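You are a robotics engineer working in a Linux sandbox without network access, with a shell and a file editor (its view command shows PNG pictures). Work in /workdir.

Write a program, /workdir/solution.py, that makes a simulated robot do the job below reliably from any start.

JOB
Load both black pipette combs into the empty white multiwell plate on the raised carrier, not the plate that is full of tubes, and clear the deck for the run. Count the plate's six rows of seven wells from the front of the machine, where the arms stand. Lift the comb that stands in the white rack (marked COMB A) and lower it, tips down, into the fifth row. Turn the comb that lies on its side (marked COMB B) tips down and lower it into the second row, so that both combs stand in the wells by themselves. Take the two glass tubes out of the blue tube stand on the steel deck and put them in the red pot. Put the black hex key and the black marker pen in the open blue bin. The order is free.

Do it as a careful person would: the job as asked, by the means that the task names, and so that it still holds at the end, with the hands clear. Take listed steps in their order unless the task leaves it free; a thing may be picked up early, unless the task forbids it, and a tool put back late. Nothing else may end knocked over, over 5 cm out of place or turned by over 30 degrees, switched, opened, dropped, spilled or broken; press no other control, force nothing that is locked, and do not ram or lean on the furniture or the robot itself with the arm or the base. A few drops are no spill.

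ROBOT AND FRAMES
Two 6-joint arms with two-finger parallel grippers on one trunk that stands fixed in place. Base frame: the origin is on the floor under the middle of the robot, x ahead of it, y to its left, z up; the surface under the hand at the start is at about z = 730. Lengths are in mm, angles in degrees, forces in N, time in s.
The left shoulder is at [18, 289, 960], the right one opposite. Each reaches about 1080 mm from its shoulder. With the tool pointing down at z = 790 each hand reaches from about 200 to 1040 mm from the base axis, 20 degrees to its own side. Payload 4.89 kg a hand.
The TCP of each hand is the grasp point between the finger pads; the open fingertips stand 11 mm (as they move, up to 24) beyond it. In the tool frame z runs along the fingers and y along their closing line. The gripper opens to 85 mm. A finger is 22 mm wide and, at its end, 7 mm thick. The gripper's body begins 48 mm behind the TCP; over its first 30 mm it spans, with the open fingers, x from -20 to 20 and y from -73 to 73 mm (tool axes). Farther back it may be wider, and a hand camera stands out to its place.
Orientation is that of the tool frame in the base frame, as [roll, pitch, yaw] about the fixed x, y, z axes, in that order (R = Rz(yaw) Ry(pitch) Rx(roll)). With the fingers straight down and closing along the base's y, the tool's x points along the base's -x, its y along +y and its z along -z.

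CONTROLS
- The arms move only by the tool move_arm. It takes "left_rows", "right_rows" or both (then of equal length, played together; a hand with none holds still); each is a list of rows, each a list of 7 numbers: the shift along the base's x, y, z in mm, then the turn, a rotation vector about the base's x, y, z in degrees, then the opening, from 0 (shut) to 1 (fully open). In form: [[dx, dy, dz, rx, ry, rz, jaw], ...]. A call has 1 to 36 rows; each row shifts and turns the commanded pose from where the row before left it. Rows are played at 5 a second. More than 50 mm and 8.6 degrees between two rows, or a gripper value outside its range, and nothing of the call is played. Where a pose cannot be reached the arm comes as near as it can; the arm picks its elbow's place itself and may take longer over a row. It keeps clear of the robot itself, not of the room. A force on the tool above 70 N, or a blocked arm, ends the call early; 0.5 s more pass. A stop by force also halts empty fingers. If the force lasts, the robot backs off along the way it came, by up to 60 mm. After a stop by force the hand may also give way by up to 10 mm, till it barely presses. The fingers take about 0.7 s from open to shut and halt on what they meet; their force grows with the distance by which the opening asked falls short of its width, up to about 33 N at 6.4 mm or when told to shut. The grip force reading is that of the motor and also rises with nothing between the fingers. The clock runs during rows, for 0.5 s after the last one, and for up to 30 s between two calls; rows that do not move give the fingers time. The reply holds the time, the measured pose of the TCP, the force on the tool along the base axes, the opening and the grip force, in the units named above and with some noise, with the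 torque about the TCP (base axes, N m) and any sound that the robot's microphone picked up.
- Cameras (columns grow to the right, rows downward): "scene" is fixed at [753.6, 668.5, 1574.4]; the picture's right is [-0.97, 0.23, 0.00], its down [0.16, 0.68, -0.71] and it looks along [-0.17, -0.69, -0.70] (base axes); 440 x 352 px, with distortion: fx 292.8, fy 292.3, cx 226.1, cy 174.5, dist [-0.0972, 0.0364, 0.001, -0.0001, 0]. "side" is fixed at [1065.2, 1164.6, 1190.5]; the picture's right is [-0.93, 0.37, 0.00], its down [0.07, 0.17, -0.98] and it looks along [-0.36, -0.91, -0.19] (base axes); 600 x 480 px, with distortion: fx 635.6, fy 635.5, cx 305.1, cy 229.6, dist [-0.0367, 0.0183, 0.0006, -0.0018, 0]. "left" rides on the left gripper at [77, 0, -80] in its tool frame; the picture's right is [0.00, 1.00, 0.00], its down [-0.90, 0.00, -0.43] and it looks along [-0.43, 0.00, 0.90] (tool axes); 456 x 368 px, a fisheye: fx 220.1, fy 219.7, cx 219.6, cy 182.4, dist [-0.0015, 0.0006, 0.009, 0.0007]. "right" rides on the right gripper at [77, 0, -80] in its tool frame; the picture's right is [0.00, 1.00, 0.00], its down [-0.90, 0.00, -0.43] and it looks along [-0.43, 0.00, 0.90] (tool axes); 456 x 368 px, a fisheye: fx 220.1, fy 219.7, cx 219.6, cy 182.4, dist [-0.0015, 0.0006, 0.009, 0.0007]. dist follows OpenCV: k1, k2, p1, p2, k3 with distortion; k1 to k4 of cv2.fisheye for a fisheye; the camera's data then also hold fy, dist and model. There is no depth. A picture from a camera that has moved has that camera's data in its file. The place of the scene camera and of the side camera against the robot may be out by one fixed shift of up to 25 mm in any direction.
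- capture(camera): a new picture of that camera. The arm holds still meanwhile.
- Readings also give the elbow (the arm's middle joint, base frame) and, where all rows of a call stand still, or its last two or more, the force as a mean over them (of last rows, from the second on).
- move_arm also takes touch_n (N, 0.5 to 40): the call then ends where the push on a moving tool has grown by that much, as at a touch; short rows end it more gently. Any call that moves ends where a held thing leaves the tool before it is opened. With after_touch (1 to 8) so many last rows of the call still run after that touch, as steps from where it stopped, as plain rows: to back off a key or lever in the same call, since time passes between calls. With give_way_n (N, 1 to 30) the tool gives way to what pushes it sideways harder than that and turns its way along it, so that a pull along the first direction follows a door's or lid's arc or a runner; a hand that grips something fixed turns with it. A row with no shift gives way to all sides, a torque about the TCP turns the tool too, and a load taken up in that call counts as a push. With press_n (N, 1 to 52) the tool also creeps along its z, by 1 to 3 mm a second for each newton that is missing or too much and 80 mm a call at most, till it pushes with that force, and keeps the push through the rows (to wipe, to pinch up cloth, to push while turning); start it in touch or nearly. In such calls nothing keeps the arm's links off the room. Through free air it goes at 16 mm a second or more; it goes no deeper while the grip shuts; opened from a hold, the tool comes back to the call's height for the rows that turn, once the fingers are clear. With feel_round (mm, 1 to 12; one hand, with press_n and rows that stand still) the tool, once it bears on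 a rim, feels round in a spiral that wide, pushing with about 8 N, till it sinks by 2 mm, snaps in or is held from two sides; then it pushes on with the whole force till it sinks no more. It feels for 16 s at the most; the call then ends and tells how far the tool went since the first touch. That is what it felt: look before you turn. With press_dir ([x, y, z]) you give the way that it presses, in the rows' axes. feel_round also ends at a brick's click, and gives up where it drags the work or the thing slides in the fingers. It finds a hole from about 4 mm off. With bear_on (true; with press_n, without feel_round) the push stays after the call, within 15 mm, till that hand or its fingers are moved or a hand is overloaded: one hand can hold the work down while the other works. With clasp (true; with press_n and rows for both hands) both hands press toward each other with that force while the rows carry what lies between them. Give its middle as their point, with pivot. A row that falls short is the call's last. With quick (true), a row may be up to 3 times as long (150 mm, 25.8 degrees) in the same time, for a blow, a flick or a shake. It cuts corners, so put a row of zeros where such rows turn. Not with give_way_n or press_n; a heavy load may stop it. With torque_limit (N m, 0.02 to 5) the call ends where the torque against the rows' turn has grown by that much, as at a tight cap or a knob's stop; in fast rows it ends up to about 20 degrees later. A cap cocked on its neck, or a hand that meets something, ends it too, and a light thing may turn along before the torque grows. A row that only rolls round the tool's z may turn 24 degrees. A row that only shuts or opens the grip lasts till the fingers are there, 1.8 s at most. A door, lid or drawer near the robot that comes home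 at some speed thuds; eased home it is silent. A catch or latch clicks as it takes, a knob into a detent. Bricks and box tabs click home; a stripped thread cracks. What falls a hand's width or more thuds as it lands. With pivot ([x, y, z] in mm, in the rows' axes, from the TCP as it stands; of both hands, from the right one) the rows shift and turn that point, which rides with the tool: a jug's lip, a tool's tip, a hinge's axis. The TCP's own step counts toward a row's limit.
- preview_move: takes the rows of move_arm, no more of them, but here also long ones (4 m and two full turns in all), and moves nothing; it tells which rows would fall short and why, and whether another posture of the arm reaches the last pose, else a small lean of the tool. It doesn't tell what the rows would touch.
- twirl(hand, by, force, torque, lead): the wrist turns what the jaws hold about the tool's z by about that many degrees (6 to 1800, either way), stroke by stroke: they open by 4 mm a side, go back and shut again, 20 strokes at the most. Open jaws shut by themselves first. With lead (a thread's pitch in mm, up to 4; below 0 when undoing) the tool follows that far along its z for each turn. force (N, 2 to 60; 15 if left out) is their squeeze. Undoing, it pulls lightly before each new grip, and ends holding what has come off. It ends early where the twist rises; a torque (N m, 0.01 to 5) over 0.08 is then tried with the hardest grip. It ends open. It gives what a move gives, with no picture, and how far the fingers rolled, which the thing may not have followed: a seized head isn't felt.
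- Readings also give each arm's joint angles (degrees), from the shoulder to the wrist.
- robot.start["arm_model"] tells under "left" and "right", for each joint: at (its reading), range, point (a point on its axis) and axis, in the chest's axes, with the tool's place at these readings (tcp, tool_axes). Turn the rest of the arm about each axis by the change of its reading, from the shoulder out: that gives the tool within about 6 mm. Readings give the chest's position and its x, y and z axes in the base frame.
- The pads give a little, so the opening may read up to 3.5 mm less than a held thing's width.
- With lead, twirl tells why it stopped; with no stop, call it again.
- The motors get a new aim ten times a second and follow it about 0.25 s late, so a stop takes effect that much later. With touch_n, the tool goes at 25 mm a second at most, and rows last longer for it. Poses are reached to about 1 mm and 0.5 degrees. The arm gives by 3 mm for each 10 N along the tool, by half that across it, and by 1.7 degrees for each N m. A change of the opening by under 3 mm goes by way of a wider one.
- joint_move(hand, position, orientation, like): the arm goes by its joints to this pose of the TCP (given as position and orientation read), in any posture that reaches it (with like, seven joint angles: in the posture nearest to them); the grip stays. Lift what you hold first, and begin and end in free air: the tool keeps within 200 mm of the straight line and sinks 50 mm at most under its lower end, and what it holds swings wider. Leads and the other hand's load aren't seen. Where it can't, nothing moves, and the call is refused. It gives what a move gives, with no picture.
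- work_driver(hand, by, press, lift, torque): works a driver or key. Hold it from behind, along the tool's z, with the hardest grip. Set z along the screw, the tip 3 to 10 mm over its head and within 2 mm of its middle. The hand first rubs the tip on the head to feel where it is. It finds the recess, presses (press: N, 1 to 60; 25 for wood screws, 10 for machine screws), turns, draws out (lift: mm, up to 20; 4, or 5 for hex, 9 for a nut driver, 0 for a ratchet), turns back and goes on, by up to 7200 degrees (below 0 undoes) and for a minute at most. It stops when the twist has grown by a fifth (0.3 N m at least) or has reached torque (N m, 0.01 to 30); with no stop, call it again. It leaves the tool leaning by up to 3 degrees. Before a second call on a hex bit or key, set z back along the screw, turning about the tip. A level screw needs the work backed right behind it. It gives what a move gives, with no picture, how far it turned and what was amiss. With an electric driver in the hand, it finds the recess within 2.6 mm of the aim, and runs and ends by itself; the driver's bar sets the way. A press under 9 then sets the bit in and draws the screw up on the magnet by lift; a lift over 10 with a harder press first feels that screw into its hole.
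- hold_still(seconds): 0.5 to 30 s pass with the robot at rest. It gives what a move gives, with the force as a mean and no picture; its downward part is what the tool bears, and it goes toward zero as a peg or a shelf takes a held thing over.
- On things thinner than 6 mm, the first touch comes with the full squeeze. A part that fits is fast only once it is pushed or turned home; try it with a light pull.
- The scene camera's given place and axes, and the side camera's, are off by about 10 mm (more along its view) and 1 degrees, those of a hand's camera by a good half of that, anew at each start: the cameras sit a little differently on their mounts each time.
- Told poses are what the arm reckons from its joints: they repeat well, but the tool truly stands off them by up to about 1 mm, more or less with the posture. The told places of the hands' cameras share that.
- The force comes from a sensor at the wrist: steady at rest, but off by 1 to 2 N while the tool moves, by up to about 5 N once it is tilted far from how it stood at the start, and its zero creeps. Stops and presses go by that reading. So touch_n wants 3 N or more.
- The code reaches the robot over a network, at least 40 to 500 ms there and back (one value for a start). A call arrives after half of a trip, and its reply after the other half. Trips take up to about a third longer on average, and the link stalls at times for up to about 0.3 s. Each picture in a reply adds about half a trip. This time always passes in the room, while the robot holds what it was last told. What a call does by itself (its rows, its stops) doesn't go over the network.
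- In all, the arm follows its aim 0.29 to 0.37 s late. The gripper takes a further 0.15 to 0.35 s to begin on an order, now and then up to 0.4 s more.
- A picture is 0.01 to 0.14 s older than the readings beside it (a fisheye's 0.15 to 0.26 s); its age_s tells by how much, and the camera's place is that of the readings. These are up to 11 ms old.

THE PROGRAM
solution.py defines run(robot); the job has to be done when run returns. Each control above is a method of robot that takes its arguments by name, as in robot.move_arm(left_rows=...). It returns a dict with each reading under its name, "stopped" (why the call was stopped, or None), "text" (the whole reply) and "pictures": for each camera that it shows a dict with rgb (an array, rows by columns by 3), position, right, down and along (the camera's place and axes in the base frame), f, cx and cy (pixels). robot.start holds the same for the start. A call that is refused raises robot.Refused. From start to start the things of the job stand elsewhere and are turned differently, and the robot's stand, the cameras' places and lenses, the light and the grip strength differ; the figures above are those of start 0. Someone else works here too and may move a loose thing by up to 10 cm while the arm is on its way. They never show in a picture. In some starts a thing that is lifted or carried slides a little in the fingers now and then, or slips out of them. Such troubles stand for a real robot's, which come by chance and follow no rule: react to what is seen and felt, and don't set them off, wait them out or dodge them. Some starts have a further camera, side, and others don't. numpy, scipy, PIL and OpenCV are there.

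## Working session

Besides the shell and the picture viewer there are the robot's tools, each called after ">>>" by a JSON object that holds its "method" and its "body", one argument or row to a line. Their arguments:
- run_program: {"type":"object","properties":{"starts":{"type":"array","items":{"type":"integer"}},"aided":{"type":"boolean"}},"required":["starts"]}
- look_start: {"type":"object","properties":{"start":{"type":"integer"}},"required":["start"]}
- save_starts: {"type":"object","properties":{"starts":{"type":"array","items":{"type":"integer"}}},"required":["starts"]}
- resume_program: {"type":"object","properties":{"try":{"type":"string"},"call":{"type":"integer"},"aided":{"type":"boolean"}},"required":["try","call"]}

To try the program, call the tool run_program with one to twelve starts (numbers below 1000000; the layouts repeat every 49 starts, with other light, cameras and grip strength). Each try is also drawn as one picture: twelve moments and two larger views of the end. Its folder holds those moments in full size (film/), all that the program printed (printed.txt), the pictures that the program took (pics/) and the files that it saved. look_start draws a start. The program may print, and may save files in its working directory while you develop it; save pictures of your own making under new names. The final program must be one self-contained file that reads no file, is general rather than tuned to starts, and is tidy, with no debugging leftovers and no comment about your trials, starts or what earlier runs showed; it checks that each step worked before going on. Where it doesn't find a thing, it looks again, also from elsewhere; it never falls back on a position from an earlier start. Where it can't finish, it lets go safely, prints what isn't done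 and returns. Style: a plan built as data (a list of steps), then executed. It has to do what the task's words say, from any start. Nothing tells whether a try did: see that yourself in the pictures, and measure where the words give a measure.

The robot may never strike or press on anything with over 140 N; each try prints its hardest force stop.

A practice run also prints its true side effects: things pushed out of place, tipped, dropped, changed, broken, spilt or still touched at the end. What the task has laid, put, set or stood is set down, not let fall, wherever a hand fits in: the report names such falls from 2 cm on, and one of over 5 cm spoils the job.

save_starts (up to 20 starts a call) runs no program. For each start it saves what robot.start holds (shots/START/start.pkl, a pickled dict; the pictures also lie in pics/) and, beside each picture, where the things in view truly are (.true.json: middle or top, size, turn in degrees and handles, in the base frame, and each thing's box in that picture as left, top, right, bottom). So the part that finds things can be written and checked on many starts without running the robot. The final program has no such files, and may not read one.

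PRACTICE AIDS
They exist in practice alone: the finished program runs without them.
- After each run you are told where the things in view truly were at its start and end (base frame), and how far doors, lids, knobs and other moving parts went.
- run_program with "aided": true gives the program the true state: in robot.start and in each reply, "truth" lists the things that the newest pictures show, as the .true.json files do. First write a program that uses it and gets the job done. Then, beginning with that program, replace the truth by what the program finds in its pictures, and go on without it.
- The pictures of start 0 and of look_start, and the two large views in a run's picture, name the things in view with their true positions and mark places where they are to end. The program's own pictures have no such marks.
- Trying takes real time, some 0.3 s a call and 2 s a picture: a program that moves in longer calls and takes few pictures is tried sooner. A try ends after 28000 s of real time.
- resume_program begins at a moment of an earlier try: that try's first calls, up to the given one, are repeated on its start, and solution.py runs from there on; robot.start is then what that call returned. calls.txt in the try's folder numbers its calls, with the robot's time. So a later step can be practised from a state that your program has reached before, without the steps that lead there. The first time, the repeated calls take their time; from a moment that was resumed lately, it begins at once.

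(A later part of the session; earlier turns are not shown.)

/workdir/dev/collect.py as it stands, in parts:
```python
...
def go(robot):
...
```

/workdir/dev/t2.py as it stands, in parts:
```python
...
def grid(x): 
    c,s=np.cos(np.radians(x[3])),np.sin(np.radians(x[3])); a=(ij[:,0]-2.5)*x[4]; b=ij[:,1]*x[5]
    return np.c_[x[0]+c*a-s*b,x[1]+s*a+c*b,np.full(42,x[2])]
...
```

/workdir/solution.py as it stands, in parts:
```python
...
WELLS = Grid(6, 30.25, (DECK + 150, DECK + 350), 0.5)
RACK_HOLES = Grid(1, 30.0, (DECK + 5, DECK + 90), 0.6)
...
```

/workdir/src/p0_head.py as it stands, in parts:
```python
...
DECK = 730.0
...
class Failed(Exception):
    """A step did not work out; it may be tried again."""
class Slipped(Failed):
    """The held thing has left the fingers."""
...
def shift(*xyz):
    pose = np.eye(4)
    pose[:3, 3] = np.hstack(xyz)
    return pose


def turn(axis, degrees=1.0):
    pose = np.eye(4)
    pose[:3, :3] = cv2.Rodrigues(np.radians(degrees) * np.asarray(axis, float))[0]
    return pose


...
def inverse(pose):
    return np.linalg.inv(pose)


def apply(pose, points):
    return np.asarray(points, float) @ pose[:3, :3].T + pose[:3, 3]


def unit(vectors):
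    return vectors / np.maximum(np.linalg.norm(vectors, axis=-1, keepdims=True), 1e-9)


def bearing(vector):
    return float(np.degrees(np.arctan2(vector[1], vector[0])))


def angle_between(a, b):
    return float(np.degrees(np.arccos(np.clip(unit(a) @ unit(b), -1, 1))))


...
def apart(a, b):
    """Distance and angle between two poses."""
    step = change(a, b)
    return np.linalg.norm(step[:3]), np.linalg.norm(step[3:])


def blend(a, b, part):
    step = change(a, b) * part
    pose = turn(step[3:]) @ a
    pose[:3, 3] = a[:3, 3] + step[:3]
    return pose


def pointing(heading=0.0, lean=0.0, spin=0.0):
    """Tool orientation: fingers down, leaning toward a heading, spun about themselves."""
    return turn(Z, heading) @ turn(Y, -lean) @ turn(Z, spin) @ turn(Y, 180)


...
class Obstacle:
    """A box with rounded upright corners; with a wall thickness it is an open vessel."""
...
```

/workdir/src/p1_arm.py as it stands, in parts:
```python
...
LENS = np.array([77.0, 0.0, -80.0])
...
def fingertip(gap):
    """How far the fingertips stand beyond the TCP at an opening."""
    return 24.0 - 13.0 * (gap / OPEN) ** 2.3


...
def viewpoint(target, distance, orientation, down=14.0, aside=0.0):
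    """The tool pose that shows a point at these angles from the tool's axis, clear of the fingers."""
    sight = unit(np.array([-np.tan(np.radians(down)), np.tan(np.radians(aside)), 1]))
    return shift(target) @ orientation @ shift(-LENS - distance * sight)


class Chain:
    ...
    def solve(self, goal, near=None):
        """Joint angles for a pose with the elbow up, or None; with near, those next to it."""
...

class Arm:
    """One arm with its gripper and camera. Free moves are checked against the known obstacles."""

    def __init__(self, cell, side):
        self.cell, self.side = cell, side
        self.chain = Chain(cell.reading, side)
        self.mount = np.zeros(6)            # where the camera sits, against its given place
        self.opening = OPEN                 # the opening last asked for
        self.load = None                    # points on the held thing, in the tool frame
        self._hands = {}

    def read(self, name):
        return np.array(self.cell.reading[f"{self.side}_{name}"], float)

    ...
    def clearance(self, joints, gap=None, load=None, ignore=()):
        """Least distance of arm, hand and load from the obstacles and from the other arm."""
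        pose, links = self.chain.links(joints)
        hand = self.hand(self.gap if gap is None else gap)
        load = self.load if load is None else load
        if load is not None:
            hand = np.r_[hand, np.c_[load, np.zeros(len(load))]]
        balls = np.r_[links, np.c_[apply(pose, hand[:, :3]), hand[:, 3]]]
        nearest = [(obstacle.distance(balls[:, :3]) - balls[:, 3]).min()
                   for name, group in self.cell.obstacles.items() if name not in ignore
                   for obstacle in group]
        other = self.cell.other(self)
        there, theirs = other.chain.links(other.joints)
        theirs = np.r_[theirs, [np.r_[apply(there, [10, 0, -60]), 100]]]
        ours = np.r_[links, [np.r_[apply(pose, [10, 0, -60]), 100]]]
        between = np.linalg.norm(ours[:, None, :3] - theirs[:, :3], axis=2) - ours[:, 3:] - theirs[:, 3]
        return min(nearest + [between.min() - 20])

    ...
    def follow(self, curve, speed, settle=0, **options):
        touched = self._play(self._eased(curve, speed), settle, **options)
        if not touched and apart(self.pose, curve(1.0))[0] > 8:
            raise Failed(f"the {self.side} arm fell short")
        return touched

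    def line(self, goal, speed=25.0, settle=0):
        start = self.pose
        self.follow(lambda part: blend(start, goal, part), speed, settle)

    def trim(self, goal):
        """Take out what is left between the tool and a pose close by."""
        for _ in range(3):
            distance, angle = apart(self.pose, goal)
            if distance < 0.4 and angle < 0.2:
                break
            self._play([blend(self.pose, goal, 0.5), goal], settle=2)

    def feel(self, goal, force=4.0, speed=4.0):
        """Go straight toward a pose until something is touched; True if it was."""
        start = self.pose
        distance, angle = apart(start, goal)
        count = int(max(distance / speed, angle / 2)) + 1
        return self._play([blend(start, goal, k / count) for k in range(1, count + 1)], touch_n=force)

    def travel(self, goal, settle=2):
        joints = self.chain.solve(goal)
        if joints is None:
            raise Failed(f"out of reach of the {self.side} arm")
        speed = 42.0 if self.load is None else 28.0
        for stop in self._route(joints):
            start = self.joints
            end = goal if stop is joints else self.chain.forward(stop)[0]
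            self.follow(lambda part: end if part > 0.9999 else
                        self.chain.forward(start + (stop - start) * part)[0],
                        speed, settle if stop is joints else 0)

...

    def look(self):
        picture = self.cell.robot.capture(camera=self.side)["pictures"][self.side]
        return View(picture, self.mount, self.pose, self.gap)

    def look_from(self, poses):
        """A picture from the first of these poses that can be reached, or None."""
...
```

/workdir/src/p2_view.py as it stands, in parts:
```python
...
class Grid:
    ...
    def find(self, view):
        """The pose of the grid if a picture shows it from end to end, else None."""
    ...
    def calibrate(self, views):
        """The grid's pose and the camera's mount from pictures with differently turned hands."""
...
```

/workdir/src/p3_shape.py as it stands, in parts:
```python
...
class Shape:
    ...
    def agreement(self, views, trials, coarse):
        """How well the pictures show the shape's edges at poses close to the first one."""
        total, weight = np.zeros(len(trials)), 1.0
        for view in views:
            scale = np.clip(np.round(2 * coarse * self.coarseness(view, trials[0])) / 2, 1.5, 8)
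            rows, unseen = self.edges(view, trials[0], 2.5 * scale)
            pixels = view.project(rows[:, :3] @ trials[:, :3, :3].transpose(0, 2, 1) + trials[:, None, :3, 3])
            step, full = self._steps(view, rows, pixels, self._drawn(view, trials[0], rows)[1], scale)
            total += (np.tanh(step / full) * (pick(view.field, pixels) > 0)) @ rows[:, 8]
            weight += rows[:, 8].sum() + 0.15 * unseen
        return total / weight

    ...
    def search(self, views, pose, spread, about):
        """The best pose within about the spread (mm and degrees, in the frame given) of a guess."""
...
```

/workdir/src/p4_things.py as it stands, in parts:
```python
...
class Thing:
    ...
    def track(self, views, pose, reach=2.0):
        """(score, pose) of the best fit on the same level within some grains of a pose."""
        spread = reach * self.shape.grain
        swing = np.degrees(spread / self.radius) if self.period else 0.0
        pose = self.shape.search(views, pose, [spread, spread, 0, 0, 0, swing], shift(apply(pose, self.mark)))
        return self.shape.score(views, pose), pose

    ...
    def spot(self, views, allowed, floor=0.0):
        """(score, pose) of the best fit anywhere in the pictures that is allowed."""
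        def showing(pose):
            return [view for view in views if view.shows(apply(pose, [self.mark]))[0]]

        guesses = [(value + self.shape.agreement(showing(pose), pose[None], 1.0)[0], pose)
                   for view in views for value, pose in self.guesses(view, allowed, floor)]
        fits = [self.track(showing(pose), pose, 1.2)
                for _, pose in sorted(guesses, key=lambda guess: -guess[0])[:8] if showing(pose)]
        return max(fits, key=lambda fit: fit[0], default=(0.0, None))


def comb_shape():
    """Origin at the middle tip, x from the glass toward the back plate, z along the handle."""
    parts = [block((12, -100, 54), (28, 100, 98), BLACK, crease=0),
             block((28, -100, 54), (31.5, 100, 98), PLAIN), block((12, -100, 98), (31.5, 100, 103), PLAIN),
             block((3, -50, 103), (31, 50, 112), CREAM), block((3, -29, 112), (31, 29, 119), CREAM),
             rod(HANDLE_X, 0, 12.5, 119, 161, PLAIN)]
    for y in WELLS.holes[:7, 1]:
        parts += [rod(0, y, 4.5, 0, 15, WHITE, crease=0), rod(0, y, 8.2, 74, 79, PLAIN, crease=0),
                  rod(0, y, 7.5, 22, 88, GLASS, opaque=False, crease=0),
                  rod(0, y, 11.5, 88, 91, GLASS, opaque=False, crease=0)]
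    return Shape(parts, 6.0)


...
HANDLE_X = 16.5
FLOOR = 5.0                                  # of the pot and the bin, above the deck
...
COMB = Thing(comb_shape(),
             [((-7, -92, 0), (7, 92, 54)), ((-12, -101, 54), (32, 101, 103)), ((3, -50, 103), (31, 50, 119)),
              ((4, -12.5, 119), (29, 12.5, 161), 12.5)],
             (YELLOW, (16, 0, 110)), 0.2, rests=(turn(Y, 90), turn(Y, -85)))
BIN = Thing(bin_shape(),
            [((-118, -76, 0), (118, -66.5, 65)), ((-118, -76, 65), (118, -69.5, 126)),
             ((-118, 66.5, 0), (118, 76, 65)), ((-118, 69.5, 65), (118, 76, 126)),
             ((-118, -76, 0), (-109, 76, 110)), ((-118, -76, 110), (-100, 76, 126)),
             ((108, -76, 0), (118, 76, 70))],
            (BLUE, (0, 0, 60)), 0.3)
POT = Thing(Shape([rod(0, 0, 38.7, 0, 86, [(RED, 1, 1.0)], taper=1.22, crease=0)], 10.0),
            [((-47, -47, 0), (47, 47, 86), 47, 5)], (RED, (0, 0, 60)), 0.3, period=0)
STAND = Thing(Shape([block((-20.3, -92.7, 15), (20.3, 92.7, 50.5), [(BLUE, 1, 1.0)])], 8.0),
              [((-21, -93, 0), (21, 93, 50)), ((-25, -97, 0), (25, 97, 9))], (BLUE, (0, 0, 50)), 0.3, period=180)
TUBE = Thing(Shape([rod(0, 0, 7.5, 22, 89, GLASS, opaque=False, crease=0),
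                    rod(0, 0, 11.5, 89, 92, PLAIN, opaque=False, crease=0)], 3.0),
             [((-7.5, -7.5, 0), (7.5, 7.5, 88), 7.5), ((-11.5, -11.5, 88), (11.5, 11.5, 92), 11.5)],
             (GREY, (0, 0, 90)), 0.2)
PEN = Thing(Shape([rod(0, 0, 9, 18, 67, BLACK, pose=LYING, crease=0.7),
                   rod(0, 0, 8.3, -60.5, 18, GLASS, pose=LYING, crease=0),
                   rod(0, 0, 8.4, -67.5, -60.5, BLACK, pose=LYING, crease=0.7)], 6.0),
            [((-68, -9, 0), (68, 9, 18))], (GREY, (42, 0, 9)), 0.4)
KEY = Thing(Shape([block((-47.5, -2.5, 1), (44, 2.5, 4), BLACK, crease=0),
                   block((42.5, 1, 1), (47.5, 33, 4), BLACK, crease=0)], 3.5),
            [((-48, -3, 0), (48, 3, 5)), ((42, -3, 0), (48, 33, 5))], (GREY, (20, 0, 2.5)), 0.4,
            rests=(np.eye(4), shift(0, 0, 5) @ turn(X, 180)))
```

View /workdir/tmp/m.png

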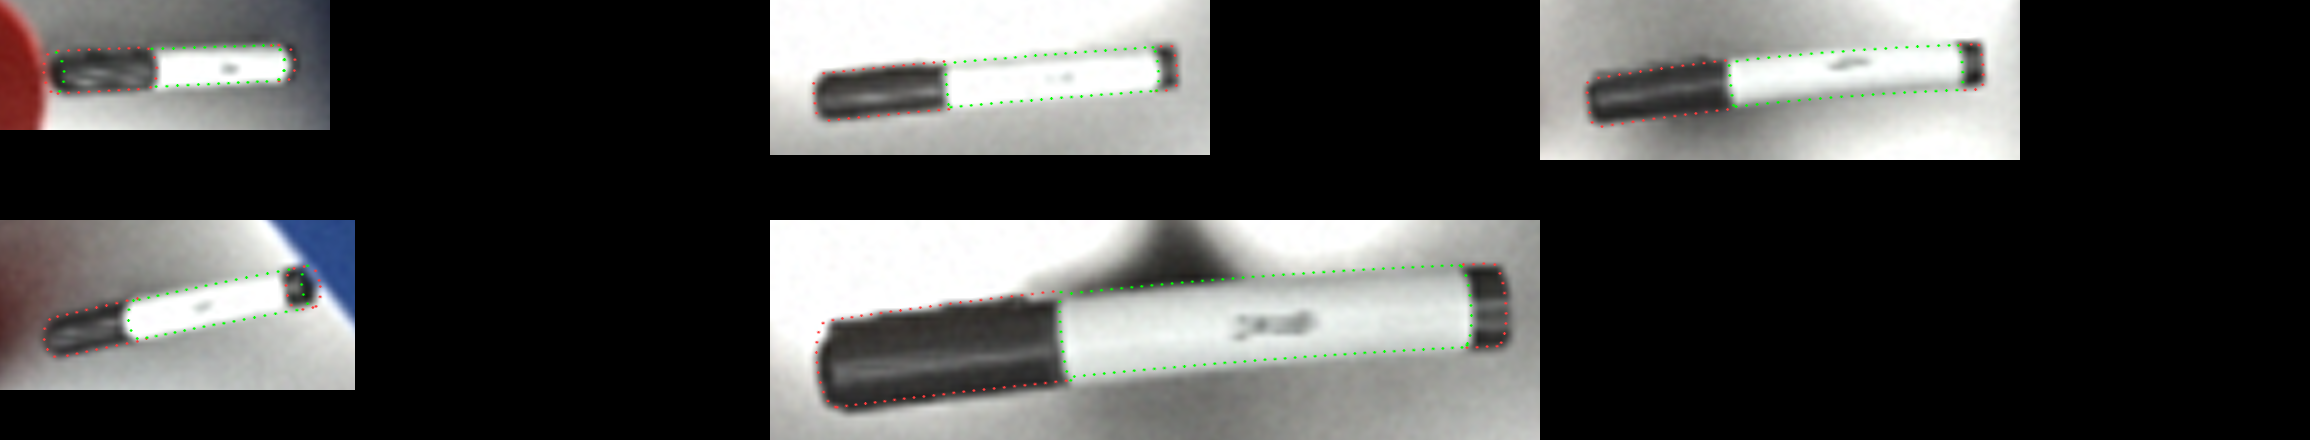

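```bash
cd /workdir; python3 - <<'EOF'
s=open('src/p4_things.py').read()
a=s.index("        guesses = [(value + self"); b=s.index("def comb_shape")
s=s[:a]+'''        guesses = [(value + self.shape.agreement(showing(pose), pose[None], 1.0)[0], pose)
                   for view in views for value, pose in self.guesses(view, allowed, floor)
                   if showing(pose) and allowed(apply(pose, self.points)).mean() > 0.85]
        tried = []
        for _, pose in sorted(guesses, key=lambda guess: -guess[0]):
            if len(tried) < 8 and all(np.any(np.greater(apart(pose, other), (self.shape.grain, 10)))
                                      for other in tried):
                tried.append(pose)
        fits = [self.track(showing(pose), pose, 1.2) for pose in tried]
        return max(fits, key=lambda fit: fit[0], default=(0.0, None))


'''+s[b:]
open('src/p4_things.py','w').write(s)
s=open('src/p3_shape.py').read()
s=s.replace("0.15 * unseen","0.25 * unseen")
open('src/p3_shape.py','w').write(s)
EOF
cat > src/p5_cell.py <<'EOF'


# ---------------------------------------------------------------- what the robot knows of the deck

THINGS = {"bin": BIN, "pot": POT, "stand": STAND, "pen": PEN, "key": KEY, "tube": TUBE,
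          "comb A": COMB, "comb B": COMB}

# The machine as boxes in the frame of the empty plate's wells, and the rack in that of its free holes
MACHINE = {"carrier": [((-140, -385, -55), (140, 128, 11)), ((-98, -430, -262), (140, 30, -55))],
           "conveyor": [((195, -600, -262), (420, 900, 40)), ((145, -600, -262), (195, 900, -20))],
           "panel": [((-285, -800, -262), (0, -505, -150))],
           "left end": [((0, 640, -262), (420, 1000, -110)), ((-280, 700, -262), (0, 900, -220)),
                        ((-280, 880, -262), (0, 1100, 0))]}
RACK = ((-88, -112, -44), (32, 112, 0))
WELL_TOP, WELL_BOTTOM = 8.6, -27.4           # from the level at which the wells look dark
RACK_ROWS, RACK_DEPTH = 69.0, 38.0

# Where the cameras look first, and the hand attitudes (heading, lean, spin) that calibrate them
PLATE_LOOKOUTS = [(830, -180), (890, -240), (890, -110), (750, -240), (750, -110), (830, 20), (830, -380)]
RACK_LOOKOUTS = [(680, 340), (720, 260), (720, 420), (600, 340), (780, 340), (660, 160), (660, 520)]
DECK_LOOKOUTS = {"right": [(450, -430), (450, -130), (660, -130), (470, 150), (640, -450), (680, 150)],
                 "left": [(880, 100), (620, 120), (820, 330), (470, 300), (470, 0)]}
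PLATE_ATTITUDES = [(0, 20, -130), (-30, 30, -100), (30, 30, -100), (-60, 30, -160),
                   (0, 30, 100), (0, 15, 140), (90, 30, 120)]
RACK_ATTITUDES = [(0, 25, -90, -25), (-90, 30, -90, -25), (180, 30, -60, -25), (0, -22, 0, 0),
                  (180, 30, 60, 25), (135, 30, 90, 25), (0, 25, 90, 25)]


class Cell:
    """The two arms, and the poses of all that has been found so far."""

    def __init__(self, robot):
        self.robot, self.reading = robot, robot.start
        self.left, self.right = Arm(self, "left"), Arm(self, "right")
        self.poses, self.plate, self.rack = {}, None, None
        self.obstacles = {"deck": [Obstacle(np.eye(4), (150, -1500, 0), (1600, 1500, DECK))],
                          "unseen deck": [Obstacle(np.eye(4), (150, -1500, 0), (1600, 1500, DECK + 170))],
                          "unseen machine": [Obstacle(np.eye(4), (600, -700, 0), (1600, 20, DECK + 290))]}

    def other(self, arm):
        return self.left if arm is self.right else self.right

    def note(self, name, pose):
        """Remember where a thing is; None if it is in a hand or lost."""
        self.poses[name] = pose
        self.obstacles[name] = [] if pose is None else [Obstacle(pose, *box) for box in THINGS[name].bulk]

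    def around(self, name):
        """The obstacles that can hide a thing or be in its place."""
        skip = (name, "deck", "unseen deck", "pen", "key", "tube")
        return [box for key, group in self.obstacles.items() if key not in skip for box in group]

    def covered(self, name, views):
        for view in views:
            view.covers = self.around(name)
        return views

    def park(self, arm):
        side = 1 if arm is self.left else -1
        goal = shift(320, 600 * side, 1180) @ pointing(20 * side)
        if apart(arm.pose, goal)[0] > 30:
            arm.travel(goal, settle=0)

    def use(self, arm):
        self.park(self.other(arm))
        return arm

    def look_at(self, arm, point, distance, spin=0):
        """A picture of a point from above, with the least lean that the arm's reach allows."""
        heading = arm.heading(point)
        return arm.look_from(viewpoint(point, distance + more, pointing(heading + veer, lean, spin))
                             for lean in (0, 12, 24, 36, 48) for more in (0, 60) for veer in (0, 25, -25))

    # -- the fixed things, which also calibrate the cameras

    def _calibrate(self, arm, grid, lookouts, viewpoints):
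        for lookout in lookouts:
            view = arm.look_from(lookout)
            rough = grid.find(view) if view else None
            if rough is not None:
                views = [view] + [arm.look_from(choices) for choices in viewpoints(rough[:3, 3])]
                try:
                    pose, arm.mount = grid.calibrate([view for view in views if view])
                    return pose
                except Failed as trouble:
                    print(f"{arm.side} camera: {trouble}")
        raise Failed("no grid of holes found")

    def find_plate(self):
        def above(point, heading, lean, spin):
            return [shift(point) @ pointing(heading, lean + more, spin) @ shift(-LENS) for more in (0, 6, 12)]

        self.plate = self._calibrate(
            self.use(self.right), WELLS,
            [above((x, y, DECK + 550), 0, 20, -130) for x, y in PLATE_LOOKOUTS],
            lambda middle: [above(middle + (-5, 0, 230), *attitude) for attitude in PLATE_ATTITUDES])
        del self.obstacles["unseen machine"]
        self.obstacles.update({name: [Obstacle(self.plate, *box) for box in boxes]
                               for name, boxes in MACHINE.items()})

    def find_rack(self):
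        self.rack = self._calibrate(
            self.use(self.left), RACK_HOLES,
            [[shift(x, y, DECK + 420) @ pointing(0, -12) @ shift(-LENS)] for x, y in RACK_LOOKOUTS],
            lambda middle: [[viewpoint(middle, distance, pointing(*attitude[:3]), 10, attitude[3])
                             for distance in (260, 300, 340)] for attitude in RACK_ATTITUDES])
        self.obstacles["rack"] = [Obstacle(self.rack, *RACK)]
        view = self.look_at(self.left, apply(self.rack, (-RACK_ROWS, 0, 60)), 260)
        guesses = [self.rack @ shift(row, 0, -RACK_DEPTH) @ turn(Z, facing)
                   for row in (-RACK_ROWS, RACK_ROWS) for facing in (0, 180)]
        score, pose = max((self.standing("comb A", [view], guess) for guess in guesses), key=lambda fit: fit[0])
        self.note("comb A", pose if score > COMB.least else None)

    def row(self, number):
        """The frame of a comb that stands upright in this row, counted from the front."""
        return self.plate @ shift(WELLS.holes[7 * (number - 1), 0], 0, WELL_BOTTOM)

    # -- the loose things

    def standing(self, name, views, guess):
        """(score, pose) of a comb that stands in holes near a guess."""
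        self.covered(name, views)
        pose = COMB.shape.search(views, guess, [3, 2, 3, 0.7, 6, 1.5], guess @ shift(0, 0, 35))
        return COMB.shape.score(views, pose), pose

    def spot(self, name, views):
        """Look for a thing anywhere on the deck in these pictures; True if it is there."""
        def allowed(points):
            room = np.min([box.distance(points) for box in self.around(name)], axis=0)
            return (room > -2) & (points[:, 0] > 200) & (np.hypot(points[:, 0], points[:, 1]) < 1150)

        score, pose = THINGS[name].spot(self.covered(name, views), allowed)
        if score > THINGS[name].least:
            self.note(name, pose)
        return score > THINGS[name].least

    def confirm(self, name, view):
        """Find a thing again in a picture, where it was or anywhere else; True if it is there."""
        if self.poses.get(name) is not None:
            score, pose = THINGS[name].track(self.covered(name, [view]), self.poses[name])
            if score > THINGS[name].least:
                self.note(name, pose)
                return True
        return self.spot(name, [view])

    def survey(self):
        """Find the loose things in pictures of the whole deck."""
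        arm, views = self.use(self.right), []
        for x, y in DECK_LOOKOUTS["right"]:
            views += filter(None, [self.look_at(arm, np.array([x, y, DECK]), 420)])
            if len(views) >= 4 and all([self.spot(name, views) for name in ("bin", "pot", "stand")]):
                break
        else:
            raise Failed("the bin, the pot and the stand were not all seen")
        self.obstacles.pop("unseen deck", None)
        for name in ("pen", "key"):
            self.spot(name, views)

    def locate(self, name, arm):
        """The pose of a thing from a close picture; it is searched for if it isn't where it was."""
        thing = THINGS[name]
        sweep = [(hand, np.array([x, y, DECK])) for hand in (arm, self.other(arm))
                 for x, y in DECK_LOOKOUTS[hand.side]]
        while True:
            last = self.poses.get(name)
            if last is not None:
                for distance, spin in ((170, 0), (330, 60)):
                    view = self.look_at(self.use(arm), apply(last, thing.middle), distance + thing.radius, spin)
                    if view and self.confirm(name, view):
                        return self.poses[name]
                self.note(name, None)
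                sweep.sort(key=lambda stop: np.linalg.norm(stop[1] - last[:3, 3]))
            if not sweep:
                raise Failed(f"the {name} is nowhere to be seen")
            hand, point = sweep.pop(0)
            view = self.look_at(self.use(hand), point, 380)
            if view:
                self.spot(name, [view])
EOF
cat > src/p6_job.py <<'EOF'


# ---------------------------------------------------------------- taking and putting

def backed(pose, distance):
    return pose @ shift(0, 0, -distance)


def lifted(pose, height):
    return shift(0, 0, height) @ pose


def roomiest(options, room, enough, what):
    """The first option with enough room, or else the one with the most."""
    best = (0.0, None)
    for option in options:
        best = max(best, (room(option), option), key=lambda pair: pair[0])
        if best[0] >= enough:
            break
    if best[1] is None:
        raise Failed(f"no room for the hand {what}")
    return best[1]


def resting(point, orientation, width):
    """The tool pose whose fingertips, shut on this width, come down to a point and no lower."""
    sag = 11 * abs(orientation[2, 0]) + (width / 2 + 7) * abs(orientation[2, 1])
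    return backed(shift(point + sag * Z) @ orientation, fingertip(width))


def approach(cell, arm, name, plan, opening, look_again):
    """Stand over a thing with a grasp for it that a last picture from there has borne out."""
    for _ in range(4):
        before = cell.poses[name]
        grasp = plan(before)
        arm.opening = opening
        arm.travel(backed(grasp, 110))
        if not look_again(arm.look()):
            raise Failed(f"the {name} is no longer there")
        distance, angle = apart(before, cell.poses[name])
        if distance < 8 and angle < 6:
            return cell.poses[name] @ inverse(before) @ grasp
    raise Failed(f"the {name} keeps moving")


def close_in(arm, grasp):
    """Go down to a grasp, ready to stop if something is in the way."""
    arm.line(backed(grasp, 55), 20)
    if arm.feel(grasp, 7.0, 5.0):
        raise Failed("the fingers met something on the way")
    arm.trim(grasp)


def take(cell, arm, name, width, squeeze):
    """Shut the fingers on a thing, and make sure that it is between them."""
    arm.grip(width - squeeze)
    if not width - 4.0 < arm.gap < width + 3.0 or arm.gap < arm.opening + 0.8:
        raise Failed(f"the fingers missed the {name}")
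    arm.held = Held(name, inverse(arm.pose) @ cell.poses[name], width, [arm.pose])
    cell.note(name, None)


def carry(arm, curve, speed):
    """Take the held thing off its place, and remember the way back to it."""
    arm.held.way += [curve(part) for part in np.linspace(0, 1, 9)[1:]]
    arm.follow(curve, speed)


def lower(arm, goal, margin):
    """Lower the held thing until it rests on something; how far it stopped above the goal."""
    arm.line(lifted(goal, margin), 14)
    arm.feel(lifted(goal, -6), 3.5, 1.6)
    return arm.pose[2, 3] - goal[2, 3]


def let_go(cell, arm, spare, away):
    """Open the fingers by so much and draw the hand away; the thing is noted where it was let go."""
    name, pose, width = arm.held.name, arm.pose @ arm.held.pose, arm.held.width
    arm.held = None
    arm.grip(width + spare)
    cell.note(name, pose)
    arm.line(away(arm.pose), 20)


def recover(cell):
    """After a failed step: put back what is held, and get both hands clear."""
    for arm in (cell.left, cell.right):
        try:
            if arm.held:
                arm.line(lifted(arm.pose, arm.held.sunk), 14)
                *way, top = arm.held.way
                arm.travel(top)
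                for pose in way[::-1]:
                    if arm.feel(pose, 5.0):
                        break
                let_go(cell, arm, 14, lambda pose: backed(pose, 100))
            elif arm.clearance(arm.joints) < 20 or arm.pose[2, 3] < DECK + 120:
                arm.grip(max(arm.opening, arm.gap + 8))
                arm.line(backed(arm.pose, 90), 14)
        except Failed as trouble:
            print(f"{arm.side} arm: {trouble}")


# ---------------------------------------------------------------- pen and key into the bin

# Where each is taken: (point, direction of the bar there); and its thickness
HOLDS = {"pen": ([((3, 0, 0), X), ((25, 0, 0), X), ((-20, 0, 0), X)], 17.0),
         "key": ([((14, 0, 0), X), ((45, 21, 0), Y), ((-15, 0, 0), X), ((-36, 0, 0), X)], 5.0)}


def place_in_bin(cell, arm, name, held, width):
    """(room, tool pose) that lays the thing on the bin's floor with the hand clear of the walls."""
    points, options = apply(held, THINGS[name].points), []
    level = np.degrees(np.arctan2(held[0, 2], -held[2, 2]) if held[2, 2] < 0 else
                       np.arctan2(-held[0, 2], held[2, 2]))
    for heading, tilt, x in itertools.product((180, 0), (0, -8, 8), range(-70, 71, 14)):
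        orientation = pointing(heading, tilt - level)
        spread = apply(orientation, points)
        goal = cell.poses["bin"] @ shift(x, 0, FLOOR - spread[:, 2].min()) @ orientation
        joints = arm.chain.solve(goal)
        if joints is not None:
            room = arm.clearance(joints, width + 11, points, ("deck", "pen", "key"))
            beside = arm.clearance(joints, width + 11, points, ("deck", "bin", name))
            options.append((min(room, 4) + 0.1 * min(beside, 8) - 0.1 * abs(tilt) - 0.001 * abs(x), room, goal))
    for _, room, goal in sorted(options, key=lambda option: -option[0])[:8]:
        if arm.room([lifted(goal, 150), goal], gap=width, load=points, ignore=("deck", "pen", "key")) > room - 1:
            return room, goal
    return -np.inf, None


def flat_grasp(cell, arm, name, pose):
    """A grasp across a thing that lies on the deck, from which it can also be laid in the bin."""
    holds, width = HOLDS[name]
    options = [(abs(lean) + 12 * rank, resting(apply(pose, point) * (X + Y) + (DECK + 0.2 * width) * Z,
                                               pointing(bearing(pose[:3, :3] @ along) + flip, lean), width))
               for rank, (point, along) in enumerate(holds)
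               for flip in (0, 180) for lean in (0, 10, -10, 18, -18, 26, -26, 34, -34)]

    def room(grasp):
        here = arm.room([backed(grasp, 110), grasp], gap=width + 16, ignore=("deck", name))
        return here if here <= 0 else min(here, 3 * place_in_bin(cell, arm, name, inverse(grasp) @ pose, width)[0])

    return roomiest([grasp for _, grasp in sorted(options, key=lambda option: option[0])],
                    room, 8, f"at the {name}")


def lies_in_bin(cell, arm, name):
    """Look into the bin for a thing."""
    def inside(points):
        return (np.abs(apply(inverse(cell.poses["bin"]), points)[:, :2]) < (112, 69)).all(1)

    for spin in (0, 70):
        view = cell.look_at(cell.use(arm), apply(cell.poses["bin"], (0, 0, FLOOR)), 300, spin)
        if view and cell.confirm("bin", view):
            score, pose = THINGS[name].spot(cell.covered(name, [view]), inside, FLOOR)
            if score > 0.8 * THINGS[name].least:
                cell.note(name, pose)
                return True
    return False


def stow(cell, name):
    """Take the pen or the key from the deck and lay it in the bin."""
    arm, width = cell.right, HOLDS[name][1]
    cell.locate(name, arm)
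    grasp = approach(cell, arm, name, lambda pose: flat_grasp(cell, arm, name, pose), width + 16,
                     lambda view: cell.confirm(name, view))
    if width > 10:
        close_in(arm, grasp)
    else:
        close_in(arm, lifted(grasp, 6))
        if arm.feel(lifted(grasp, -4), 3.0, 1.0):
            grasp = lifted(grasp, arm.pose[2, 3] - grasp[2, 3] + 1.2)
        arm.trim(grasp)
    take(cell, arm, name, width, width)
    start = arm.pose
    carry(arm, lambda part: backed(start, 110 * part), 20)
    goal = over(cell, arm, "bin", lambda: place_in_bin(cell, arm, name, arm.held.pose, width)[1], 150)
    if lower(arm, goal, 14) > 25:
        raise Failed(f"the {name} caught on something above the bin's floor")
    let_go(cell, arm, 11, lambda pose: lifted(pose, 150))
    if not lies_in_bin(cell, arm, name):
        raise Failed(f"the {name} is not to be seen in the bin")


def over(cell, arm, vessel, plan, height):
    """Carry the held thing over its place in a vessel that a last picture from there has borne out."""
    for _ in range(4):
        before, goal = cell.poses[vessel], plan()
        if goal is None:
            raise Failed(f"no room for the hand in the {vessel}")
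        arm.travel(lifted(goal, height))
        if not cell.confirm(vessel, arm.look()):
            cell.locate(vessel, arm)
        elif apart(before, cell.poses[vessel])[0] < 8 and apart(before, cell.poses[vessel])[1] < 6:
            goal = cell.poses[vessel] @ inverse(before) @ goal
            arm.trim(lifted(goal, height))
            arm.check_grip()
            arm.held.sunk = height
            return goal
    raise Failed(f"the {vessel} keeps moving")


# ---------------------------------------------------------------- tubes into the pot

STAND_HOLES = [(0, 36.0 * k, 11) for k in range(-2, 3)]          # where a tube's tip rests


def fit_tube(cell, views, guess):
    """(score, pose) of a tube that stands in a hole near a guess."""
    pose = TUBE.shape.search(cell.covered("tube", views), guess, [0.7, 0.7, 1, 2.5, 2.5, 0], guess @ shift(0, 0, 25))
    return TUBE.shape.score(views, pose), pose


def tubes_in_stand(cell, arm):
    """The poses of the tubes that two pictures show in the stand."""
    stand = cell.locate("stand", arm)
    views = [arm.look_from(viewpoint(apply(stand, (0, 0, 70)), distance, pointing(heading, lean))
                           for lean in (12, 24) for distance in (200, 250)) for heading in (-35, 35)]
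    fits = [fit_tube(cell, list(filter(None, views)), stand @ shift(hole)) for hole in STAND_HOLES]
    return [pose for score, pose in sorted(fits, key=lambda fit: -fit[0]) if score > TUBE.least]


def tube_grasp(arm, pose):
    options = [resting(apply(pose, (0, 0, 78)), pointing(heading, lean), 23)
               for lean in (0, 10, 20) for heading in (0, 30, -30, 60, -60, 90, -90)]
    return roomiest(options, lambda grasp: arm.room([backed(grasp, 110), grasp], gap=44, ignore=("tube",)),
                    15, "at the tube")


def place_in_pot(cell, arm, side):
    """The tool pose that stands the tube on the pot's floor, leaning toward one side of it."""
    held = arm.held.pose
    options = [cell.poses["pot"] @ turn(Z, heading) @ shift(9 * side, 0, FLOOR) @ turn(Y, 7 * side)
               @ turn(Z, -bearing(-held[0, :3])) @ inverse(held) for heading in (0, 30, -30, 60, -60)]
    return roomiest(options, lambda goal: arm.room([lifted(goal, 110), goal], ignore=("deck", "pot", "tube")),
                    15, "at the pot")


def discard_tube(cell, left_over):
    """Move a tube from the stand to the pot, so that this many are left over."""
    arm = cell.right
    tubes = tubes_in_stand(cell, arm)
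    if len(tubes) <= left_over:
        raise Failed("a tube is missing from the stand")

    def look_again(view):
        score, pose = fit_tube(cell, [view], cell.poses["tube"])
        return score > 0.7 * TUBE.least

    cell.note("tube", tubes[0])
    close_in(arm, approach(cell, arm, "tube", lambda pose: tube_grasp(arm, pose), 44, look_again))
    take(cell, arm, "tube", 23, 4.5)
    start = arm.pose
    carry(arm, lambda part: lifted(start, 100 * part), 12)
    goal = over(cell, arm, "pot", lambda: place_in_pot(cell, arm, 1 if left_over else -1), 110)
    if lower(arm, goal, 20) > 25:
        raise Failed("the tube caught on something above the pot's floor")
    let_go(cell, arm, 10, lambda pose: lifted(pose, 110))
    cell.note("tube", None)


# ---------------------------------------------------------------- combs into the plate

HOVER = WELL_TOP - WELL_BOTTOM + 22


def seat_pose(cell, arm, held, row):
    """(room, frame of the comb) for the better way round to stand a held comb in a row."""
    points, options = apply(held, COMB.points), []
    for facing in (0, 180):
        seat = cell.row(row) @ turn(Z, facing)
        goal = seat @ inverse(held)
        above = arm.room([lifted(goal, HOVER + 20), lifted(goal, HOVER)], gap=25, load=points)
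        down = arm.room([lifted(goal, HOVER), goal, backed(goal, 70)], gap=45, load=points[:0])
        options.append((min(above, down), seat))
    return max(options, key=lambda option: option[0])


def take_standing(cell, name, row):
    """Draw a comb out of the holes it stands in; the arm that holds it."""
    def look_again(view):
        score, pose = cell.standing(name, [view], cell.poses[name])
        if score > COMB.least:
            cell.note(name, pose)
        return score > COMB.least

    def room(option):
        arm, grip = option
        grasp = cell.poses[name] @ grip
        here = arm.room([backed(grasp, 110), grasp, lifted(grasp, 130)], gap=55, ignore=(name,))
        return here if here <= 0 else min(here, seat_pose(cell, arm, inverse(grip), row)[0])

    cell.use(cell.right)
    arm, grip = roomiest([(cell.right, shift(HANDLE_X, 0, 147) @ pointing(heading + facing, lean))
                          for lean in (45, 55, 35, 65) for heading in (30, 20, 40, 10) for facing in (0, 180)],
                         room, 15, f"at {name}")
    close_in(arm, approach(cell, arm, name, lambda pose: pose @ grip, 55, look_again))
    take(cell, arm, name, 25, 25)
    start, axis = arm.pose, (arm.pose @ arm.held.pose)[:3, 2]
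    carry(arm, lambda part: shift(130 * part * axis) @ start, 12)
    return arm


def lying_grasp(pose, lean):
    """A grasp from above on the handle of a lying comb; it leans toward the handle's end by so much."""
    orientation = pointing(bearing(pose[:3, 2]), lean)
    handle = apply(pose, (HANDLE_X, 0, 135))
    return resting(handle + max(12, 0) * orientation[:3, 2] * (X + Y) - 12 * Z, orientation, 25)


def tipping(pose, grasp):
    """The tool's curve that tips a lying comb up, borne by the deck at first, and then lifts it."""
    held, middle = inverse(grasp) @ pose, apply(pose, (HANDLE_X, 0, 83))
    axis, angle = unit(np.cross(pose[:3, 2], Z)), angle_between(pose[:3, 2], Z)
    lowest = apply(pose, COMB.shape.corners)[:, 2].min()

    def curve(part):
        comb = shift(middle) @ turn(axis, angle * part) @ shift(-middle) @ pose
        rise = lowest - apply(comb, COMB.shape.corners)[:, 2].min() + 2 * part
        return lifted(comb, rise + 120 * max(0.0, (part - 0.55) / 0.45) ** 1.5) @ inverse(held)

    return curve


def tipping_room(cell, arm, name, pose, lean, row):
    grasp = lying_grasp(pose, lean)
    if arm.chain.solve(grasp) is None:
        return -np.inf
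    way = [backed(grasp, 110)] + [tipping(pose, grasp)(part) for part in np.linspace(0, 1, 7)]
    here = arm.room(way, gap=45, ignore=("deck", name))
    return here if here <= 0 else min(here, seat_pose(cell, arm, inverse(grasp) @ pose, row)[0])


def draw_closer(cell, arm, name, row):
    """Slide a lying comb over the deck to where the arm can take it and tip it up."""
    pose = cell.poses[name]
    middle = apply(pose, COMB.middle)
    moves = sorted(itertools.product(range(-150, 151, 30), range(-150, 151, 30), range(-180, 180, 15)),
                   key=lambda move: np.hypot(*move[:2]) + 2 * abs(move[2]))
    for dx, dy, swing in moves:
        there = shift(middle + (dx, dy, 0)) @ turn(Z, swing) @ shift(-middle) @ pose
        if abs(bearing(there[:3, 2])) < 45 and tipping_room(cell, arm, name, there, -18, row) > 10:
            break
    else:
        raise Failed(f"no place from which {name} can be tipped up")

    def room(lean):
        grasp, goal = lying_grasp(pose, lean), lying_grasp(there, lean)
        return min(arm.room([backed(grasp, 110), grasp, goal, backed(goal, 110)], gap=45, ignore=("deck", name)),
                   arm.room([grasp, goal], load=apply(inverse(grasp) @ pose, COMB.points), ignore=("deck", name)))

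    lean = roomiest((0, 8, 16, 22, 28, -10), room, 10, f"at {name}")
    close_in(arm, approach(cell, arm, name, lambda now: lying_grasp(now, lean), 45,
                           lambda view: cell.confirm(name, view)))
    take(cell, arm, name, 25, 25)
    start, goal = arm.pose, there @ inverse(arm.held.pose)
    carry(arm, lambda part: lifted(blend(start, goal, part), min(1.5, 12 * part, 12 - 12 * part)), 10)
    let_go(cell, arm, 20, lambda now: backed(now, 110))


def take_lying(cell, name, row):
    """Take a lying comb by its handle and turn it tips down; the arm that holds it."""
    arm = cell.left
    for _ in range(3):
        pose = cell.locate(name, arm)
        leans = [lean for lean in (-18, -14, -10) if tipping_room(cell, arm, name, pose, lean, row) > 6]
        if leans:
            break
        draw_closer(cell, arm, name, row)
    else:
        raise Failed(f"{name} could not be brought within reach")
    close_in(arm, approach(cell, arm, name, lambda now: lying_grasp(now, leans[0]), 45,
                           lambda view: cell.confirm(name, view)))
    take(cell, arm, name, 25, 25)
    carry(arm, tipping(arm.pose @ arm.held.pose, arm.pose), 12)
    return arm


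def measure_held_comb(arm):
    """See how the comb sits in the fingers now."""
    view, tool, best = arm.look(), arm.pose, (0.0, None)
    guess = tool @ arm.held.pose
    about = tool.copy()
    about[:3, 0] = unit(np.cross(tool[:3, 1], guess[:3, 2]))
    about[:3, 2] = np.cross(about[:3, 0], tool[:3, 1])
    for widen in (0.3, 1.0, 2.0):
        pose = COMB.shape.search([view], guess, widen * np.array([3, 0.7, 4, 0.7, 5, 3]), about)
        best = max(best, (COMB.shape.score([view], pose), pose), key=lambda fit: fit[0])
    arm.check_grip()
    if best[0] < COMB.least:
        raise Failed(f"{arm.held.name} is not to be seen in the hand")
    arm.held.pose = inverse(tool) @ best[1]


def seat(cell, arm, row):
    """Lower the held comb into a row of wells until its tips rest on their bottoms."""
    measure_held_comb(arm)
    room, frame = seat_pose(cell, arm, arm.held.pose, row)
    if room <= 0:
        raise Failed("no room for the hand over the plate")
    arm.travel(lifted(frame, HOVER + 20) @ inverse(arm.held.pose))
    for dx, dy in ((0, 0), (0, 0), (2.5, 0), (-2.5, 0), (0, 2.5), (0, -2.5), (5, 0), (-5, 0)):
        aim = shift(dx, dy, 0) @ frame
        for _ in range(3):
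            measure_held_comb(arm)
            distance, angle = apart(arm.pose @ arm.held.pose, lifted(aim, HOVER))
            arm.line(lifted(aim, HOVER) @ inverse(arm.held.pose), 10, settle=2)
            if distance < 2 and angle < 1.5:
                break
        goal = aim @ inverse(arm.held.pose)
        arm.trim(lifted(goal, HOVER))
        arm.held.sunk = HOVER
        arm.feel(lifted(goal, -6), 5.0, 2.5)
        if arm.pose[2, 3] - goal[2, 3] < 5:
            return
        arm.line(lifted(goal, HOVER), 8, settle=2)
        arm.held.sunk = 0.0
    raise Failed("the tips do not go into the wells")


def stands_in_row(cell, arm, name, row):
    """Look whether a comb stands in its row, down to the bottom of the wells."""
    for spin in (0, 40):
        view = cell.look_at(cell.use(arm), apply(cell.row(row), (0, 0, 100)), 230, spin)
        if view:
            score, pose = cell.standing(name, [view], cell.poses[name])
            miss = np.abs(apply(inverse(cell.row(row)), pose[:3, 3]))
            if score > COMB.least and (miss < (8, 6, 6)).all() and angle_between(pose[:3, 2], Z) < 13:
                cell.note(name, pose)
                return True
    return False


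def load_comb(cell, name, row):
    """Take a comb, wherever it stands or lies, and stand it in its row."""
    pose = cell.poses.get(name)
    standing = pose is not None and angle_between(pose[:3, 2], Z) < 20
    arm = (take_standing if standing else take_lying)(cell, name, row)
    seat(cell, arm, row)
    let_go(cell, arm, 20, lambda pose: backed(pose, 70))
    if not stands_in_row(cell, arm, name, row):
        raise Failed(f"{name} is not seen standing in row {row}")


# ---------------------------------------------------------------- the plan

PLAN = [("find the empty plate", Cell.find_plate, ()),
        ("find the rack", Cell.find_rack, ()),
        ("survey the deck", Cell.survey, ()),
        ("first tube into the pot", discard_tube, (1,)),
        ("second tube into the pot", discard_tube, (0,)),
        ("hex key into the bin", stow, ("key",)),
        ("marker pen into the bin", stow, ("pen",)),
        ("comb A into the fifth row", load_comb, ("comb A", 5)),
        ("comb B into the second row", load_comb, ("comb B", 2))]


def run(robot):
    cell, undone = Cell(robot), []
    for title, action, arguments in PLAN:
        for _ in range(3):
            try:
                action(cell, *arguments)
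                print(f"done: {title}")
                break
            except (Failed, robot.Refused) as trouble:
                print(f"{title}: {trouble}")
                recover(cell)
        else:
            undone.append(title)
    for arm in (cell.left, cell.right):
        cell.park(arm)
    print("not done: " + "; ".join(undone) if undone else "the job is done")
EOF
python3 - <<'EOF'
s=open('/workdir/src/p1_arm.py').read()
s=s.replace('''class Arm:
''','''class Held:
    """A thing in the fingers: its pose in the tool frame and the way by which it was taken."""

    def __init__(self, name, pose, width, way):
        self.name, self.pose, self.width, self.way = name, pose, width, way
        self.sunk = 0.0                     # how far it must rise to be free of where it is being put

    @property
    def points(self):
        return apply(self.pose, THINGS[self.name].points)


class Arm:
''')
s=s.replace('''        self.load = None                    # points on the held thing, in the tool frame
''','''        self.held = None
''')
s=s.replace('''        load = self.load if load is None else load
''','''        load = self.held.points if load is None and self.held else load
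''')
s=s.replace('''                self.load = None
''','''                self.held = None
''')
s=s.replace("speed = 42.0 if self.load is None else 28.0","speed = 28.0 if self.held else 42.0")
s=s.replace('''    def look(self):''','''    def check_grip(self):
        if self.gap < max(self.held.width - 4.5, self.opening + 0.8):
            self.held = None
            raise Slipped("it is no longer in the fingers")

    def look(self):''')
open('/workdir/src/p1_arm.py','w').write(s)
EOF
```

```text
(no output)
```

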